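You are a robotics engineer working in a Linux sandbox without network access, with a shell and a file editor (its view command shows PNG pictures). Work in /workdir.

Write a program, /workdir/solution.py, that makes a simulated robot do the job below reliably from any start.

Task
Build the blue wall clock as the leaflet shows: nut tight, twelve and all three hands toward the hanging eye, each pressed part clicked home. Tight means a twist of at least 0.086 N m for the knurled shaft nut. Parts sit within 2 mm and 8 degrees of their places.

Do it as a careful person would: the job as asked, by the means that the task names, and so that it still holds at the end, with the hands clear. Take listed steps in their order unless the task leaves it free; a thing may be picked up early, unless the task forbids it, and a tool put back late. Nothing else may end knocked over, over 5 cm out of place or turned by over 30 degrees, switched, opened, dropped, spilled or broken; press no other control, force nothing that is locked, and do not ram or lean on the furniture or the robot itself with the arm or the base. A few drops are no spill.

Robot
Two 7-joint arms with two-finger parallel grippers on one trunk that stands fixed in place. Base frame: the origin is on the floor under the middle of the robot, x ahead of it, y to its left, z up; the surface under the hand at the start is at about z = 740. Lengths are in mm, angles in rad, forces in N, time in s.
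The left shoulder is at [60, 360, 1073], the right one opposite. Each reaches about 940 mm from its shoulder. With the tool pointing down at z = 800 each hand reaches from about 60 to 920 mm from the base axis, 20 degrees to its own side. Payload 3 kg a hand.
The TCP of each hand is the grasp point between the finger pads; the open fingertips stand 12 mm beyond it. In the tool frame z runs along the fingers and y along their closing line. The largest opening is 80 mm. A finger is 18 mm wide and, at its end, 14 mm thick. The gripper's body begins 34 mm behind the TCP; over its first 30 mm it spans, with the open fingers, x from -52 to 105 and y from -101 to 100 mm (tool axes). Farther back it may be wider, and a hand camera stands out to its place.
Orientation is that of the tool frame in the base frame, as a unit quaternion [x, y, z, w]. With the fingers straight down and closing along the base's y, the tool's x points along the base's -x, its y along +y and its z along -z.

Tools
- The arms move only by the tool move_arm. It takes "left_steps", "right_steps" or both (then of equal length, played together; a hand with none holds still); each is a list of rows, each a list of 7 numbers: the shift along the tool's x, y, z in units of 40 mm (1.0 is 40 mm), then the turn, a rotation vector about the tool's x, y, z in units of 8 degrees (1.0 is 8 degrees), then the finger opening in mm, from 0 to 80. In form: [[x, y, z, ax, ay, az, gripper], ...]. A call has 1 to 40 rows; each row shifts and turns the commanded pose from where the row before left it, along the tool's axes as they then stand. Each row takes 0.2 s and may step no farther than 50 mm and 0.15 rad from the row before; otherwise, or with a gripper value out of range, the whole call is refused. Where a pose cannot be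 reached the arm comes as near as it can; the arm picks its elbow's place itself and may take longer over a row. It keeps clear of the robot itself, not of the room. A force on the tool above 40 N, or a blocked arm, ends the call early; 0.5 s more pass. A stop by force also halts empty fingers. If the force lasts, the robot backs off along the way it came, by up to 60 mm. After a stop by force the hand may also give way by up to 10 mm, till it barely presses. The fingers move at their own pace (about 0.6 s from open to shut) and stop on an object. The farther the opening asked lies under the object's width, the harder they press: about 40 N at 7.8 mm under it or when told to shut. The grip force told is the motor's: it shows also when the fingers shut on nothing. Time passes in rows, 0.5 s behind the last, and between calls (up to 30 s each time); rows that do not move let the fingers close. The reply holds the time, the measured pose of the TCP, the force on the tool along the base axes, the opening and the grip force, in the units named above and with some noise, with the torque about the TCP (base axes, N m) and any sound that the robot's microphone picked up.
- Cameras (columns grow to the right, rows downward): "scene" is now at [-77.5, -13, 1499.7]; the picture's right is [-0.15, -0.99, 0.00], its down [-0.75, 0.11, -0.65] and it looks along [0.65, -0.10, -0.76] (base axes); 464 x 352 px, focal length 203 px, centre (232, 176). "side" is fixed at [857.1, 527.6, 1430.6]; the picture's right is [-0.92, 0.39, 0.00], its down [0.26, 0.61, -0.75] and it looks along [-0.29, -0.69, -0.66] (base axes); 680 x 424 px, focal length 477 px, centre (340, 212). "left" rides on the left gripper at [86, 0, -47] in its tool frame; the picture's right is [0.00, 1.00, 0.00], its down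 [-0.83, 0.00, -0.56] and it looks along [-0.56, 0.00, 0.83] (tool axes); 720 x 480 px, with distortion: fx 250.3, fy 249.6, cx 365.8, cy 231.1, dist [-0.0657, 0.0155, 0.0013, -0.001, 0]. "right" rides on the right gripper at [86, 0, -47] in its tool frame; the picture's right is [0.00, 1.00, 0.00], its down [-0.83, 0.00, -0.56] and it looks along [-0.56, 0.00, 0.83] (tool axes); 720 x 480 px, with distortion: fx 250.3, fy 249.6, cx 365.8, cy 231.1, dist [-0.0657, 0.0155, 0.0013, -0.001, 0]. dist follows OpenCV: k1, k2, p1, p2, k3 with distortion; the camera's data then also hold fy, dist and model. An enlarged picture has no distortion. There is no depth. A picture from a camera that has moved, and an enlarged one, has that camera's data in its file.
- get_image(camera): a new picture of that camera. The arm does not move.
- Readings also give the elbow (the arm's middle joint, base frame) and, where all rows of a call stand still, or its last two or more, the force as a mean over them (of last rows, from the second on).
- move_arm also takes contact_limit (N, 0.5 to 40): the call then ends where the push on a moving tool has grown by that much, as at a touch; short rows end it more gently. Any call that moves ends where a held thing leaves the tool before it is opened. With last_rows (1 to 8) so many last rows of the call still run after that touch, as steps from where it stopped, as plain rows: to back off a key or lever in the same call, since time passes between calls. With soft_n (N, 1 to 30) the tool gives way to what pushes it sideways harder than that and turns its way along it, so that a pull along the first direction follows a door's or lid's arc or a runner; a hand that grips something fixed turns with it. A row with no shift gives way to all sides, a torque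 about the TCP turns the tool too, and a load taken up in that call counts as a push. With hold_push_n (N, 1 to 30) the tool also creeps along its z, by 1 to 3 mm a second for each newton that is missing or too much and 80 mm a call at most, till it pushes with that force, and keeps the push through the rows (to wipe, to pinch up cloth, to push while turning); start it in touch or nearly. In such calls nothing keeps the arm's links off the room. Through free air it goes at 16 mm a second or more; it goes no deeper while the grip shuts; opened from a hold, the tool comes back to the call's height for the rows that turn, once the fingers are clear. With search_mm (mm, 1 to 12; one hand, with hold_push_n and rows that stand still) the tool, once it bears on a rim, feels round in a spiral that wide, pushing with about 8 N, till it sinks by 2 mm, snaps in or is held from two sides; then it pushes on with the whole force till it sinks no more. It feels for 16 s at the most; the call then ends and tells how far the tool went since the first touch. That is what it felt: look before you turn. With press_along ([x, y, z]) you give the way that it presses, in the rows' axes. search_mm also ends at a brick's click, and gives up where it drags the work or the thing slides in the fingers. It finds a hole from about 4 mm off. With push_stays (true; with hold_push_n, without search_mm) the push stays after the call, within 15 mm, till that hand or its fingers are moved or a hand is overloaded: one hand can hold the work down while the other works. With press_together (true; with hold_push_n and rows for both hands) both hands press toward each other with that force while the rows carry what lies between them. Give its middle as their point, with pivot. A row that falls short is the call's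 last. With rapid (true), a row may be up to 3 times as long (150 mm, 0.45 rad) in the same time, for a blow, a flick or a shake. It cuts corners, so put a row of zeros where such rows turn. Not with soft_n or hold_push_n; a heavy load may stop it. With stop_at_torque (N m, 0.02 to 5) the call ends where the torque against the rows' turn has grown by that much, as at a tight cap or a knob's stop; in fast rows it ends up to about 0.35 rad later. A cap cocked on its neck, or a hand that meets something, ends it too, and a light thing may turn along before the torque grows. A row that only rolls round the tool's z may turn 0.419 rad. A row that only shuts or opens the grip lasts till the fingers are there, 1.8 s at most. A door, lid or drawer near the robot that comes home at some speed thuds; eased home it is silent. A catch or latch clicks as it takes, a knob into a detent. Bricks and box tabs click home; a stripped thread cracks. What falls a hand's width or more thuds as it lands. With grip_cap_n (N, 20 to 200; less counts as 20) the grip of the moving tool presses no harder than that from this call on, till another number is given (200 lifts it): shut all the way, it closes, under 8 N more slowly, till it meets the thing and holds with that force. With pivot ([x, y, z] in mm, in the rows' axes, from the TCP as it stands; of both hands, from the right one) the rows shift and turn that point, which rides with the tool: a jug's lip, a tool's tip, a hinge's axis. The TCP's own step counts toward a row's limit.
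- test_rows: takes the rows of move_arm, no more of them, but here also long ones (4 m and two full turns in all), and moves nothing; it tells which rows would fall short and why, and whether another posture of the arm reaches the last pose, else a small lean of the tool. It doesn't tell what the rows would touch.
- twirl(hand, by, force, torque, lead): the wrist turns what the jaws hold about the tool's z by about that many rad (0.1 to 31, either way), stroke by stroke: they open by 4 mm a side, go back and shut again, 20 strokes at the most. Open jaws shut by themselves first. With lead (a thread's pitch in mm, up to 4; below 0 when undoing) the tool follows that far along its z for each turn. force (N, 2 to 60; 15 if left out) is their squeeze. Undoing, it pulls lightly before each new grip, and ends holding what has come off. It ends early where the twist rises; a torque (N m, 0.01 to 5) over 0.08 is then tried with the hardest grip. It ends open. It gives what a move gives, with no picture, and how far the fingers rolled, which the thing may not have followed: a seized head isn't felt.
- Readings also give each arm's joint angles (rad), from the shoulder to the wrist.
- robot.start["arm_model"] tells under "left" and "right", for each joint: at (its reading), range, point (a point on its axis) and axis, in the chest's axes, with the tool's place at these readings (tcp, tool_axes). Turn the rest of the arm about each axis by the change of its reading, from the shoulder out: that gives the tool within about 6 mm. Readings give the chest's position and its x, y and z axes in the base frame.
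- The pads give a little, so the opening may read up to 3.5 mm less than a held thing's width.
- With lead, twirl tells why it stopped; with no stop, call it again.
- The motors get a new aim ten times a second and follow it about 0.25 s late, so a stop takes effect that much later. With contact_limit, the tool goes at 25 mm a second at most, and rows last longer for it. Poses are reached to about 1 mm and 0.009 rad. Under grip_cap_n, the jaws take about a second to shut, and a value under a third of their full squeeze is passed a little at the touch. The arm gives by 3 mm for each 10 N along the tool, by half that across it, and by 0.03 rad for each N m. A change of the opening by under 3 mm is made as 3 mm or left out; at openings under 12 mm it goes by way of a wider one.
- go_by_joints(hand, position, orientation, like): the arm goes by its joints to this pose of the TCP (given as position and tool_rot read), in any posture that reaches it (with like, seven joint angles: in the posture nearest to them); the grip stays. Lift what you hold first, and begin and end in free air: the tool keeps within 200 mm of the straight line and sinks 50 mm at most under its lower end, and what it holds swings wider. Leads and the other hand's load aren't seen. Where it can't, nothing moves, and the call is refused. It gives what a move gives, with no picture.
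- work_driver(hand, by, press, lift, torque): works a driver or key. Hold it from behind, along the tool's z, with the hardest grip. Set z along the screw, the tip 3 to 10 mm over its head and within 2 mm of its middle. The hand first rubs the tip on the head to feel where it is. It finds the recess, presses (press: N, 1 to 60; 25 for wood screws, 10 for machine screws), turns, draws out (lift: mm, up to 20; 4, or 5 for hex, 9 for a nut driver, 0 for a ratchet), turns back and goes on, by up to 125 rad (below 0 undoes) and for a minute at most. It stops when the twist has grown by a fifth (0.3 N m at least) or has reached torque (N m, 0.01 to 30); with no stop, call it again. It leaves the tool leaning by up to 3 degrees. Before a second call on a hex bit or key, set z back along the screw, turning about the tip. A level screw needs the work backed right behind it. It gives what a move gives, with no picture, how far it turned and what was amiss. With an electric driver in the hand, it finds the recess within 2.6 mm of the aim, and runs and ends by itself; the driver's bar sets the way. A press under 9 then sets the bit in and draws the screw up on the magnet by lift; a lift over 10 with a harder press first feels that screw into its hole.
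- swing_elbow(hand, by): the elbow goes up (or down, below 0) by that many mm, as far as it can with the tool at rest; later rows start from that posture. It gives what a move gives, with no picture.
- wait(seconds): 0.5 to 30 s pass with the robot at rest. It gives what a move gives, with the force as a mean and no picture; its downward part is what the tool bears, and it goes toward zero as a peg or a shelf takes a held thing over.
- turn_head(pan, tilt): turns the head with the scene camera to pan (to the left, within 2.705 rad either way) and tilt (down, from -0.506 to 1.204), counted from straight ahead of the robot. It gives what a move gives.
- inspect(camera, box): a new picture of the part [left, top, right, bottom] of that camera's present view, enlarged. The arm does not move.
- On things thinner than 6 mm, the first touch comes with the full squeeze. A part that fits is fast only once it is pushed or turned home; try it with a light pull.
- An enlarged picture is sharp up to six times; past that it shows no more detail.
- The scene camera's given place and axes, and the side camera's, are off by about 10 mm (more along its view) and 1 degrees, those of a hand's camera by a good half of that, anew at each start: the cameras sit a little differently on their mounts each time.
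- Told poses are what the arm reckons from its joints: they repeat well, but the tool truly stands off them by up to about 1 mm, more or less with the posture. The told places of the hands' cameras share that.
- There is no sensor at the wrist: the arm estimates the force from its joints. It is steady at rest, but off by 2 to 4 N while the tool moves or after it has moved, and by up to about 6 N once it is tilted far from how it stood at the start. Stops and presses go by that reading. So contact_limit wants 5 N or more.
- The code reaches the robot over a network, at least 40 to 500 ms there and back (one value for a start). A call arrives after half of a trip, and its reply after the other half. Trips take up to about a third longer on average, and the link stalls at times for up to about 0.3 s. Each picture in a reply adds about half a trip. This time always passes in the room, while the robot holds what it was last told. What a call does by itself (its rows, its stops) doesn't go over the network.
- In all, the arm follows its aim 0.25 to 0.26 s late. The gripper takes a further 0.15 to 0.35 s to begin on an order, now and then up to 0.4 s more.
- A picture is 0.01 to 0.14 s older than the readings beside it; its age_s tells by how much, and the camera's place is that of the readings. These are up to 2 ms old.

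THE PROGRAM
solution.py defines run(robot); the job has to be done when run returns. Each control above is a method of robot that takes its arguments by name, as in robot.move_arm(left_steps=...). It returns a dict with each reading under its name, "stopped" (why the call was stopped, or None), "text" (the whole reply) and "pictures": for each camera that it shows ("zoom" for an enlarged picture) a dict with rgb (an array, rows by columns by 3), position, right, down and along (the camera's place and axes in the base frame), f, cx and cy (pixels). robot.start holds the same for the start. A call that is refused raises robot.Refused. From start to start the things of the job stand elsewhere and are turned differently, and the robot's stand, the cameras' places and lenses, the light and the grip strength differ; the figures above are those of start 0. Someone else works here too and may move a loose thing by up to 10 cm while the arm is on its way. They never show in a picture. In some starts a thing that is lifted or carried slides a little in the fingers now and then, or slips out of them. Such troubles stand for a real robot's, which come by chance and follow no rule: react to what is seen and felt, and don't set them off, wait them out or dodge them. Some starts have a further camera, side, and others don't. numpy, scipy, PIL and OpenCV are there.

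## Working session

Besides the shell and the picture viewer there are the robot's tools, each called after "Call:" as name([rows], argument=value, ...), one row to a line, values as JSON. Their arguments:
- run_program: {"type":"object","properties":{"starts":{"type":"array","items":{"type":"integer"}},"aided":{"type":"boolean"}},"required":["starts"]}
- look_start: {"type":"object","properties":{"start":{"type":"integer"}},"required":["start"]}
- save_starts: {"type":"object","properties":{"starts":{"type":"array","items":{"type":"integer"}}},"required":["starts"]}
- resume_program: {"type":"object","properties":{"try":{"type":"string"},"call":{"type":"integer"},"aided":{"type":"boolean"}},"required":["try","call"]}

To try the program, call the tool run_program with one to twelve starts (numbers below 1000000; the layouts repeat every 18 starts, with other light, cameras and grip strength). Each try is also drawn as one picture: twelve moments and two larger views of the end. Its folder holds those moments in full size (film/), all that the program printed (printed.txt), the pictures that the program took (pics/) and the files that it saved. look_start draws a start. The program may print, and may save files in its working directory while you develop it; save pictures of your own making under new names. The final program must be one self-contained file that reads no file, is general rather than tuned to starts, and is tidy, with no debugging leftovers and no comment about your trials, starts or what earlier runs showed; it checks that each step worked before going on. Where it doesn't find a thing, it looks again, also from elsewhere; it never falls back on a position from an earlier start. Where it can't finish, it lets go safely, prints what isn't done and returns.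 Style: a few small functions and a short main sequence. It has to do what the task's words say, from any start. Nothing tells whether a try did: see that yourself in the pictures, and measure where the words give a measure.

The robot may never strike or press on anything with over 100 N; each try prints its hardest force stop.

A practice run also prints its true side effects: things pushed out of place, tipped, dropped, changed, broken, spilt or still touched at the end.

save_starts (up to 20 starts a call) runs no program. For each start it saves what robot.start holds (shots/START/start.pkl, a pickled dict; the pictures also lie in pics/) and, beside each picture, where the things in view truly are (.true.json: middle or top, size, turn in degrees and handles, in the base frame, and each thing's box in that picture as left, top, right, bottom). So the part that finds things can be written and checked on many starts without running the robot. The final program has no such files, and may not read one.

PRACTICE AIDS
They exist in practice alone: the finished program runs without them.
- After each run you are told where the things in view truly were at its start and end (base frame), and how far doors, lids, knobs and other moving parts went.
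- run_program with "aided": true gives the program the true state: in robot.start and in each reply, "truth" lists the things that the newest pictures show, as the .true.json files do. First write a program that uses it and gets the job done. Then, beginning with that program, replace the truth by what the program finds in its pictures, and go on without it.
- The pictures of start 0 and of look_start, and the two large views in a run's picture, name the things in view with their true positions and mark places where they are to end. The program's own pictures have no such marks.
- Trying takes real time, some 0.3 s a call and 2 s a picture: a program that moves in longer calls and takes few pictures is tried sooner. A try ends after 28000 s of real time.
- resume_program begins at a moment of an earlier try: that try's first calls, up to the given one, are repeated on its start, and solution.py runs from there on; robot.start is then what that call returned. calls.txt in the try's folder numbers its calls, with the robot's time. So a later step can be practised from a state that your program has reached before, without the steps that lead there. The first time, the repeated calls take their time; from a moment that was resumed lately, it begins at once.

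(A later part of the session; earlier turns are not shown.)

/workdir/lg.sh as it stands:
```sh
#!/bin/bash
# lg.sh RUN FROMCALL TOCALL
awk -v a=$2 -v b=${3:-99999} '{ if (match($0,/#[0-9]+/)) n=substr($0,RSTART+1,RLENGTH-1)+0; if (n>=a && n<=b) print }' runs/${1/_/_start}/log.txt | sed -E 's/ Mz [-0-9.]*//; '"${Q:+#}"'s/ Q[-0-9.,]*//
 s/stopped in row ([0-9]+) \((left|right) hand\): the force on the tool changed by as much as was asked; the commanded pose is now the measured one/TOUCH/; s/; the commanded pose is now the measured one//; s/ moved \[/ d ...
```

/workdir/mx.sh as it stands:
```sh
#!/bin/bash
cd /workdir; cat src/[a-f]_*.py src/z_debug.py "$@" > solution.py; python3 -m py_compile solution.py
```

```bash
cd /workdir; W=170 ./lg.sh 032_713 677 900 | cut -c1-170 | awk 'NR<=215'
```

```text
==== #678 build_in sweep hand clock [684.11 62.65 740.35 | -84.6]
==== #678 fasten sweep hand clock [684.11 62.65 740.35 | -84.6]
==== #678 height_in_seat sweep hand clock [684.11 62.65 740.35 | -84.6]
  #679 r [713.4 56.9 879.0 | 4.4] w13.5/14 g0 F 2.1 1.6 0.5
see#680 see_clock dial [684.96 63.42 765.74 | -84.7] q0.76 d[-0.68 0.91 -0.3 | -0.1]
see#681 height_in_seat sweep hand [684.8 62.95 783.08 | -114.9] q0.84 d[0.45 -0.2 -0.56 | -30.2]
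   check z 0.64
!! sweep hand: it does not point to twelve
==== #681 recover sweep hand clock [684.96 63.42 740.04 | -84.7]
  #682 r [713.5 57.0 879.2 | 4.4] w13.5/14 g0 F 2.2 1.7 0.5 seconds=0.6
  #683 r [713.5 57.0 879.2 | 4.4] w13.5/14 g0 F 2.2 1.7 0.6
  #684 r [713.5 57.0 879.1 | 4.4] w19.5/20 g0 F 2.2 1.6 0.5
  #685 r [713.7 57.1 914.9 | 4.4] w19.5/20 g0 F 0.8 1.3 -0.2
  #686 r [418.1 -519.6 1078.8 | -0.2] w19.5/20 g0 F 1.8 1.4 -0.3
  #687 l [727.9 67.4 878.6 | 5.0] w6.4/7 g0 F 2.2 0.7 -0.3
see#688 see_clock dial [685.06 62.95 766.31 | -84.6] q0.77 d[0.48 0.06 0.57 | 0.1]
==== #688 grab sweep hand clock [685.06 62.95 740.61 | -84.6]
  #689 l [756.3 32.2 861.4 | -24.8] w24.4/24 g0 F 1.0 1.9 0.0
see#690 sight_up sweep hand [684.86 62.81 784.26 | -113.6] q0.91 d[0.1 0.11 1.17 | 1.2]
  #691 l [684.3 62.7 819.0 | -23.5] w24.4/24 g0 F 0.8 1.1 -0.3
see#692 sight_up sweep hand [685.65 62.49 782.65 | -113.7] q0.73 d[-0.02 0.86 -1.61 | -0.1]
  #693 l [684.6 62.5 807.9 | -23.5] w24.4/24 g0 F 0.8 1.6 0.1
  #694 l [685.2 62.9 806.7 | -23.7] w24.4/24 g0 F 0.8 1.9 0.0
  #695 l [684.9 62.4 794.5 | -23.7] w24.4/24 g0 F 1.6 1.3 -0.1 contact=8
   tips after lower [0.51 -0.26 -0.51 | 61.0]
  #696 l [684.8 62.5 794.4 | -23.5] w7.5/0 g39 F 1.5 1.3 -0.2 grip_ca=200.0
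  #697 l [684.8 62.5 794.4 | -23.5] w7.5/0 g39 F 1.5 1.3 -0.2
   grabbed [684.93 62.77 783.37 | -113.7] cost 39 left
hand#698 sweep hand [-0.31 0.02 -10.6 | -89.6 0.4 -3.2] q0.79 was [0.03 0.3 -11.03 | -90.1] free [ 0.42  0.02 10.53]
  #699 l [685.0 62.5 803.7 | -23.5] w7.5/0 g39 F 1.7 0.6 -1.3
==== #699 insert sweep hand clock [685.06 62.95 740.61 | -84.6]
  #700 l [684.6 63.1 811.2 | 4.7 -3.2 -0.4] w7.5/0 g39 F 1.8 1.0 -0.6
see#701 see_clock dial [684.92 63.18 766.22 | -84.6] q0.66 d[-0.25 -0.12 -0.09 | 0.0]
hand#702 sweep hand [-0.75 0.01 -10.32 | -89.6 0.7 -4.0] q0.77 was [-0.31 0.02 -10.6 | -89.6 0.4 -3.2] free [ 0.87  0.   10.24]
  #703 l [685.2 62.7 798.7 | 5.1 -3.9 -0.5] w7.5/0 g38 F 0.8 0.2 -0.3
   off after settle [0.47 0.1 5.46 | 0.1]
  #704 l [687.0 64.8 793.9 | 6.0 -3.8 -1.1] w7.5/0 g39 F -4.3 -3.0 9.0 hold_pu=8 search_=3 | the left tool went since the first touch: [2.0, 1.9, -0.4]
   off after stay [-1.34 2.09 0.66 | 1.0 -0.5 -0.1]
see#705 see_clock dial [687.15 64.8 766.2 | -85.6] q0.64 d[-1.52 2.29 0.01 | -0.9]
  #706 l [687.1 64.9 793.9 | 3.2 -3.9 -0.8] w7.5/0 g39 F -2.5 -3.3 8.1
  #707 l [687.1 64.9 793.8 | 3.2 -4.2 -0.7] w7.5/0 g39 F -4.9 -2.2 13.7
  #708 l [687.0 64.8 792.7 | 3.2 -4.3 -0.7] w7.5/0 g39 F -2.3 -2.7 14.2  | heard: snap
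   off after press [0.1 -0.12 -0.55 | -0.8]
  #709 l [687.0 64.8 792.7 | 3.2 -4.3 -0.7] w7.5/0 g39 F -2.3 -2.4 14.3
  #710 l [687.0 64.9 792.7 | 3.4 -4.3 -0.7] w7.5/0 g39 F 3.1 -3.2 6.5
  #711 l [687.0 64.9 792.7 | 3.2 -4.2 -0.6] w7.5/0 g39 F 1.9 -3.4 3.7
  #712 l [687.0 64.9 792.7 | 3.2 -4.2 -0.7] w13.5/14 g0 F 1.3 -0.2 -0.8
  #713 l [685.7 66.3 824.8 | 3.2 -3.7 -0.7] w13.5/14 g0 F 1.4 0.3 -1.3
==== #713 fasten sweep hand clock [687.15 64.8 740.5 | -85.6]
==== #713 height_in_seat sweep hand clock [687.15 64.8 740.5 | -85.6]
  #714 l [731.0 67.9 880.1 | 3.2] w13.5/14 g0 F 0.6 0.6 -0.6
see#715 see_clock dial [687.65 65.12 766.03 | -85.6] q0.78 d[-0.29 0.52 -0.17 | -0.0]
see#716 height_in_seat sweep hand [687.74 64.93 781.93 | -86.5] q0.95 d[0.2 0.08 -2.0 | -0.9]
   check z -0.80
   owed sweep hand 0
==== #716 build_in bezel clock [687.65 65.12 740.33 | -85.6]
  #717 l [420.0 518.6 1081.3 | -0.2] w13.5/14 g0 F 1.8 0.8 -1.3
==== #717 grab bezel clock [687.65 65.12 740.33 | -85.6]
  #718 r [766.2 -173.1 869.1 | -40.5] w19.5/20 g0 F 0.9 1.8 0.2
see#719 sight_up bezel [736.56 -149.47 740.0 | 139.4] q0.91 d[1.63 0.37 1.49 | 0.0]
  #720 r [677.2 -98.8 778.5 | -40.5] w19.5/20 g0 F 0.0 0.8 2.2
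see#721 sight_up bezel [736.95 -150.2 741.13 | 139.3] q0.58 d[-0.77 0.29 1.09 | -0.1]
  #722 r [677.0 -98.8 770.0 | -40.5] w19.5/20 g0 F 0.2 1.6 -0.2
  #723 r [676.9 -98.9 768.8 | -40.5] w19.5/20 g0 F 1.3 1.4 0.2
  #724 r [676.9 -99.0 756.4 | -40.5] w19.5/20 g0 F 0.3 -0.5 -0.9 contact=8
  #725 r [676.6 -98.7 756.3 | -41.0] w7.6/0 g39 F -0.8 0.4 -0.6 grip_ca=200.0
  #726 r [676.6 -98.7 756.3 | -41.0] w7.6/0 g39 F -0.3 0.5 -0.6
   grabbed [736.59 -149.63 741.27 | 139.4] cost 49 right
hand#727 bezel [78.08 -0.03 -14.56 | 179.6] q0.68 was [78.73 0.86 -14.83 | -179.7] free [-7.807e+01 -3.000e-02  1.456e+01]
  #728 r [676.8 -99.2 765.5 | -41.0] w7.6/0 g39 F 1.5 0.4 0.1
==== #728 insert bezel clock [687.65 65.12 740.33 | -85.6]
  #729 r [679.2 104.8 878.9 | 94.6] w7.6/0 g39 F 1.5 0.4 0.0
see#730 see_clock dial [687.46 65.46 765.93 | -85.7] q0.75 d[-0.36 -0.16 -0.1 | -0.1]
hand#731 bezel [76.23 -0.77 -13.43 | 178.9 0.0 0.6] q0.65 was [78.08 -0.03 -14.56 | 179.6] free [-76.27  -0.77  13.45]
  #732 r [693.7 -10.3 814.2 | 95.7] w7.6/0 g38 F 1.8 1.2 -2.7
hand#733 bezel [75.38 -0.57 -12.91 | 179.0] q0.62 was [76.23 -0.77 -13.43 | 178.9 0.0 0.6] free [-75.3   -0.56  12.87]
  #734 r [693.7 -9.4 803.5 | 95.3] w7.6/0 g39 F 1.2 1.0 -0.4
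  #735 r [693.7 -9.8 803.0 | 95.2] w7.6/0 g39 F 1.2 1.0 -0.8
   off after settle [0.13 -0.04 15.08 | -0.2]
  #736 r [694.2 -10.5 800.9 | 95.2] w7.6/0 g38 F 0.3 1.0 0.1 contact=6 | stopped in row 4 (right hand): the force on the tool changed by as much as was asked; the command
   off after lower [0.86 0.41 12.98 | -0.2]
  #737 r [694.1 -11.3 791.9 | 95.7 -0.9 0.0] w7.6/0 g39 F 1.9 -0.6 0.2 hold_pu=8 search_=3 | the right tool went since the first touch: [-0.5, -0.6, -8.6] | stopped in ro
   off after stay [1.49 -0.39 5.05 | 0.3 1.2 0.2]
hand#738 bezel [74.25 -0.82 -12.33 | 178.7] q0.67 was [75.38 -0.57 -12.91 | 179.0] free [-74.17  -0.81  12.27]
!! bezel: it did not go in
==== #738 recover bezel clock [687.46 65.46 740.23 | -85.7]
  #739 r [694.1 -11.3 791.9 | 95.7 -0.9 0.0] w7.6/0 g39 F 1.8 -0.3 0.4 seconds=0.6
  #740 r [694.1 -11.3 791.9 | 95.7 -0.9 0.0] w7.6/0 g39 F 1.8 -0.3 0.4
  #741 r [693.9 -11.0 821.8 | 95.7 -0.8 0.1] w7.6/0 g39 F 0.2 1.3 0.0
==== #741 insert bezel clock [687.46 65.46 740.23 | -85.7]
  #742 r [680.4 104.8 879.1 | 95.7] w7.6/0 g38 F 0.6 2.6 -1.4
see#743 see_clock dial [686.6 66.5 765.59 | -85.5] q0.74 d[-1.1 -0.78 -0.34 | 0.1]
hand#744 bezel [73.54 -1.49 -12.84 | 178.2 -0.5 0.5] q0.7 was [74.25 -0.82 -12.33 | 178.7] free [-73.58  -1.5   12.87]
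  #745 r [692.8 -7.0 813.3 | 95.7] w7.6/0 g39 F 1.7 1.3 -0.5
hand#746 bezel [73.51 -1.2 -12.49 | 178.4] q0.67 was [73.54 -1.49 -12.84 | 178.2 -0.5 0.5] free [-73.51  -1.2   12.49]
  #747 r [693.2 -6.9 802.7 | 96.2] w7.6/0 g38 F -0.3 0.4 -1.1
   off after settle [0.17 -0.14 15.42 | 0.1]
  #748 r [693.3 -6.9 802.2 | 96.2] w7.6/0 g38 F -0.1 0.6 0.3 contact=6 | stopped in row 3 (right hand): the force on the tool changed by as much as was asked; the command
   off after lower [0.18 -0.04 14.92 | 0.1]
  #749 r [691.6 -10.8 792.0 | 94.8 -1.1 -0.0] w7.6/0 g39 F 1.5 1.2 2.4 hold_pu=8 search_=3 | the right tool went since the first touch: [-1.5, -3.9, -10.4] | stopped in r
   off after stay [3.7 -0.23 6.17 | -1.3 1.0 0.4]
hand#750 bezel [72.46 -1.57 -12.97 | 177.9 -1.1 -0.1] q0.62 was [73.51 -1.2 -12.49 | 178.4] free [-72.41  -1.56  12.95]
!! bezel: it did not go in
==== #750 recover bezel clock [686.6 66.5 739.89 | -85.5]
  #751 r [691.7 -10.8 792.0 | 94.8 -1.1 -0.0] w7.6/0 g39 F 1.2 1.0 2.9 seconds=0.6
  #752 r [691.7 -10.8 792.0 | 94.8 -1.1 -0.0] w7.6/0 g39 F 1.2 1.0 2.9
  #753 r [692.3 -11.3 820.4 | 94.6 -1.0 -0.1] w7.6/0 g39 F 2.7 0.7 -2.1
==== #753 insert bezel clock [686.6 66.5 739.89 | -85.5]
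  #754 r [677.8 106.2 879.7 | 96.5] w7.6/0 g39 F 1.0 -0.3 -0.9
see#755 see_clock dial [685.0 67.02 765.93 | -85.3] q0.75 d[-0.64 -1.55 0.34 | 0.2]
hand#756 bezel [73.02 -1.29 -13.82 | 178.1 -1.6 -0.3] q0.61 was [72.46 -1.57 -12.97 | 177.9 -1.1 -0.1] free [-73.25  -1.31  13.98]
  #757 r [692.6 -5.8 814.4 | 96.6 -1.4 -0.2] w7.6/0 g39 F 1.5 0.4 -4.0
hand#758 bezel [73.38 -1.09 -13.69 | 178.3 -1.1 -0.4] q0.67 was [73.02 -1.29 -13.82 | 178.1 -1.6 -0.3] free [-73.39  -1.09  13.7 ]
  #759 r [692.6 -6.3 803.2 | 96.7 -1.2 -0.8] w7.6/0 g39 F 0.9 0.6 -0.9
  #760 r [692.6 -6.5 802.6 | 96.7 -1.3 -0.7] w7.6/0 g40 F 1.1 0.6 -1.2
   off after settle [0.23 0.3 15.41 | 0.3]
  #761 r [692.9 -6.5 801.9 | 96.7 -1.3 -0.7] w7.6/0 g39 F 1.2 -0.1 0.0 contact=6 | stopped in row 4 (right hand): the force on the tool changed by as much as was asked; t
   off after lower [0.25 0.6 14.71 | 0.3]
  #762 r [691.8 -3.6 800.6 | 97.6 -2.4 -0.5] w7.6/0 g39 F -1.0 -2.9 7.3 hold_pu=8 search_=3 | the right tool went since the first touch: [-0.7, 3.0, -1.2]
   off after stay [-2.92 -1.48 14.88 | 1.2 1.3 0.0]
hand#763 bezel [72.86 -1.43 -12.24 | 178.0 -0.6 -0.4] q0.67 was [73.38 -1.09 -13.69 | 178.3 -1.1 -0.4] free [-72.71  -1.42  12.13]
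!! bezel: it did not go in
==== #763 recover bezel clock [685.0 67.02 740.23 | -85.3]
  #764 r [691.9 -3.5 800.6 | 97.6 -2.4 -0.5] w7.6/0 g39 F -0.5 -2.7 7.4 seconds=0.6
  #765 r [691.9 -3.5 800.6 | 97.6 -2.4 -0.5] w7.6/0 g38 F -0.4 -2.6 7.4
  #766 r [691.4 -3.7 800.6 | 96.5 -2.2 -0.4] w7.6/0 g39 F 0.6 -0.9 5.2
  #767 r [691.4 -3.7 800.7 | 96.5 -2.2 -0.5] w7.6/0 g39 F 2.2 0.7 1.4
  #768 r [690.9 -4.2 830.2 | 96.5 -2.1 -0.4] w7.6/0 g39 F 1.0 1.2 -1.7
  #769 r [680.6 -102.7 773.8 | -38.5] w7.6/0 g39 F 0.6 1.6 -0.2
  #770 r [680.4 -102.2 755.7 | -38.8] w7.6/0 g39 F -1.7 -0.7 3.1 contact=6
  #771 r [680.4 -102.2 755.7 | -38.8] w7.6/0 g39 F -1.6 -0.7 2.9
  #772 r [680.4 -102.2 755.8 | -38.8] w13.6/14 g0 F 0.2 0.1 -0.9
  #773 r [680.6 -102.2 787.7 | -38.8] w13.6/14 g0 F 2.0 -0.3 0.6
==== #773 grab bezel clock [685.0 67.02 740.23 | -85.3]
  #774 r [764.9 -174.2 871.8 | -40.5] w19.6/20 g0 F 0.7 0.4 0.9
see#775 sight_up bezel [741.58 -151.65 740.21 | 141.3] q0.88 d[-5.11 -1.72 -1.06 | 2.0]
  #776 r [679.9 -102.1 778.7 | -38.8] w19.6/20 g0 F -1.2 1.8 0.8
see#777 sight_up bezel [742.05 -151.75 740.81 | 141.3] q0.54 d[-0.46 -0.22 0.83 | -0.0]
  #778 r [681.0 -101.9 769.2 | -38.8] w19.6/20 g0 F 0.1 0.9 1.8
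  #779 r [679.6 -102.3 769.1 | -38.8] w19.6/20 g0 F 0.4 1.2 1.7
  #780 r [680.0 -102.0 756.3 | -38.8] w19.6/20 g0 F 1.7 0.7 -0.1 contact=8
  #781 r [679.9 -102.0 756.2 | -38.9] w7.6/0 g39 F 1.4 0.4 -0.4 grip_ca=200.0
  #782 r [679.9 -102.0 756.2 | -38.9] w7.6/0 g39 F 1.0 0.3 0.3
   grabbed [741.37 -151.28 741.04 | 141.2] cost 41 right
hand#783 bezel [78.66 -0.07 -14.39 | 179.5] q0.67 was [78.77 0.27 -15.21 | -179.9] free [-7.868e+01 -6.000e-02  1.440e+01]
  #784 r [679.2 -102.4 764.7 | -38.8] w7.6/0 g40 F -0.4 -0.7 -2.3
==== #784 insert bezel clock [685.0 67.02 740.23 | -85.3]
  #785 r [679.2 107.6 879.0 | 94.8] w7.6/0 g38 F 0.7 0.3 -0.7
see#786 see_clock dial [684.37 62.39 765.84 | -86.7] q0.76 d[4.56 -1.01 -0.08 | -1.4]
hand#787 bezel [78.92 0.26 -15.03 | 179.7 -0.3 -0.5] q0.54 was [78.66 -0.07 -14.39 | 179.5] free [-78.93   0.26  15.05]
  #788 r [689.7 -16.6 816.4 | 94.0] w7.6/0 g39 F -0.2 1.9 -0.7
hand#789 bezel [77.96 0.46 -14.77 | 179.7 -0.1 -1.3] q0.5 was [78.92 0.26 -15.03 | 179.7 -0.3 -0.5] free [-77.89   0.46  14.73]
  #790 r [689.7 -14.9 805.5 | 93.5 -0.0 -1.2] w7.6/0 g39 F 0.6 0.5 -0.3
  #791 r [689.7 -15.2 804.2 | 93.5 -0.1 -1.1] w7.6/0 g39 F 0.7 1.2 0.0
   off after settle [-0.22 0.43 14.55 | -0.1]
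  #792 r [689.5 -15.7 800.1 | 93.5 -0.1 -1.1] w7.6/0 g39 F 0.6 0.5 -0.8 contact=6 | stopped in row 6 (right hand): the force on the tool changed by as much as was asked; 
   off after lower [0.26 0.21 10.45 | -0.1]
  #793 r [691.5 -14.9 790.5 | 95.2 -1.3 -1.1] w7.6/0 g39 F 3.5 3.4 4.5 hold_pu=8 search_=3 | the right tool went since the first touch: [1.0, 0.0, -1.2]
   off after stay [-0.66 -0.1 2.49 | 1.6 1.2 -0.2]
  #794 r [691.4 -15.0 790.4 | 95.3 -1.3 -1.1] w7.6/0 g39 F 3.1 3.2 4.5
  #795 r [691.2 -15.2 790.5 | 94.8 -1.4 -1.4] w7.6/0 g40 F -0.3 2.9 5.2
  #796 r [690.7 -15.1 791.3 | 94.7 -1.3 -1.3] w7.6/0 g39 F 0.1 2.4 3.8
  #797 r [690.7 -15.0 791.5 | 94.7 -1.1 -1.0] w13.6/14 g0 F 0.9 0.7 0.4
  #798 r [689.3 -16.0 823.1 | 94.7 -1.1 -1.0] w13.6/14 g0 F 0.9 0.8 0.3
==== #798 fasten bezel clock [684.37 62.39 740.14 | -86.7]
==== #798 height_in_seat bezel clock [684.37 62.39 740.14 | -86.7]
  #799 r [681.1 104.7 879.5 | 94.6] w13.6/14 g0 F -1.4 0.1 1.2
see#800 see_clock dial [684.61 64.42 765.47 | -86.6] q0.67 d[-2.01 0.36 -0.37 | 0.1]
see#801 height_in_seat bezel [684.38 64.57 775.69 | -85.4] q0.7 d[-0.17 -0.22 -1.49 | 1.3]
   check z 1.01
==== #801 push bezel clock [684.61 64.42 739.77 | -86.6]
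  #802 r [418.4 -519.0 1081.7 | -0.3] w13.6/14 g0 F 0.1 1.5 0.5
  #803 l [728.5 67.0 878.3 | 3.3] w60.4/60 g0 F 0.9 1.2 -0.7
see#804 see_clock dial [685.13 63.51 765.5 | -86.6] q0.68 d[0.94 0.47 0.03 | 0.0]
  #805 l [684.5 63.7 825.7 | 3.3] w60.4/60 g0 F 1.9 -0.2 -0.8
  #806 l [685.4 63.5 815.4 | 3.3] w60.4/60 g0 F 1.6 1.0 -0.1
  #807 l [685.5 63.9 812.6 | 3.3] w60.4/60 g0 F 2.2 0.7 0.2
  #808 l [685.8 63.7 802.4 | 3.3] w60.5/60 g0 F 2.6 2.1 0.4 contact=6 | stopped in row 10 (left hand): the force on the tool changed by as much as was asked; the commande
   tips after lower [-0.13 0.68 15.7 | 89.9]
  #809 l [685.9 63.8 802.3 | 3.3] w60.4/60 g0 F 2.2 1.1 3.2
  #810 l [686.1 64.0 802.2 | 3.3] w60.4/60 g0 F 1.8 1.8 8.5
  #811 l [686.2 64.0 802.2 | 3.3] w60.4/60 g0 F 1.1 2.2 11.6
  #812 l [686.3 64.0 802.1 | 3.3] w60.4/60 g0 F -0.6 2.7 15.4
  #813 l [686.2 64.0 802.1 | 3.3] w60.4/60 g0 F -1.8 2.2 18.6
  #814 l [685.9 64.0 801.2 | 3.3] w60.4/60 g0 F -4.1 2.6 22.9  | heard: snap
   tips after press [-0.42 0.87 14.5 | 89.9]
  #815 l [686.0 63.9 801.2 | 3.3] w60.4/60 g0 F -3.5 2.6 22.4
  #816 l [685.8 64.2 801.3 | 3.2] w60.1/60 g0 F 5.0 -2.3 8.7
  #817 l [685.8 64.4 801.3 | 3.3] w60.2/60 g0 F 4.5 -1.3 4.3
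  #818 l [685.7 65.4 801.3 | 3.3] w60.3/60 g0 F 2.4 0.2 2.8
  #819 l [685.2 66.4 834.0 | 3.3] w60.4/60 g0 F 1.8 1.4 -1.2
==== #819 height_in_seat bezel clock [685.13 63.51 739.8 | -86.6]
  #820 l [729.4 66.1 878.5 | 3.4 -0.0 0.5] w60.4/60 g0 F 1.4 0.5 -0.8
see#821 see_clock dial [685.47 63.6 765.9 | -86.6] q0.63 d[-0.07 0.35 0.4 | -0.0]
see#822 height_in_seat bezel [685.67 63.74 774.61 | -85.4] q0.62 d[-0.13 0.21 -2.99 | 1.3]
   check z -0.49
   owed bezel 0
!! The clock is built.
  #823 l [729.3 65.9 878.6 | 3.3 -0.1 0.5] w60.4/60 g0 F 1.2 0.5 -0.8
  #824 l [729.0 66.2 879.1 | 3.3 -0.1 0.5] w66.4/66 g0 F 1.4 0.7 -1.0
  #825 l [729.3 65.9 913.1 | 3.3 -0.0 0.5] w66.4/66 g0 F 1.7 0.9 -1.3
  #826 l [419.7 520.9 1079.1 | 0.0] w66.4/66 g0 F 1.6 1.3 -1.2
```

```bash
cd /workdir; cp -r src src_033; ./mx.sh
```

```text
(no output)
```

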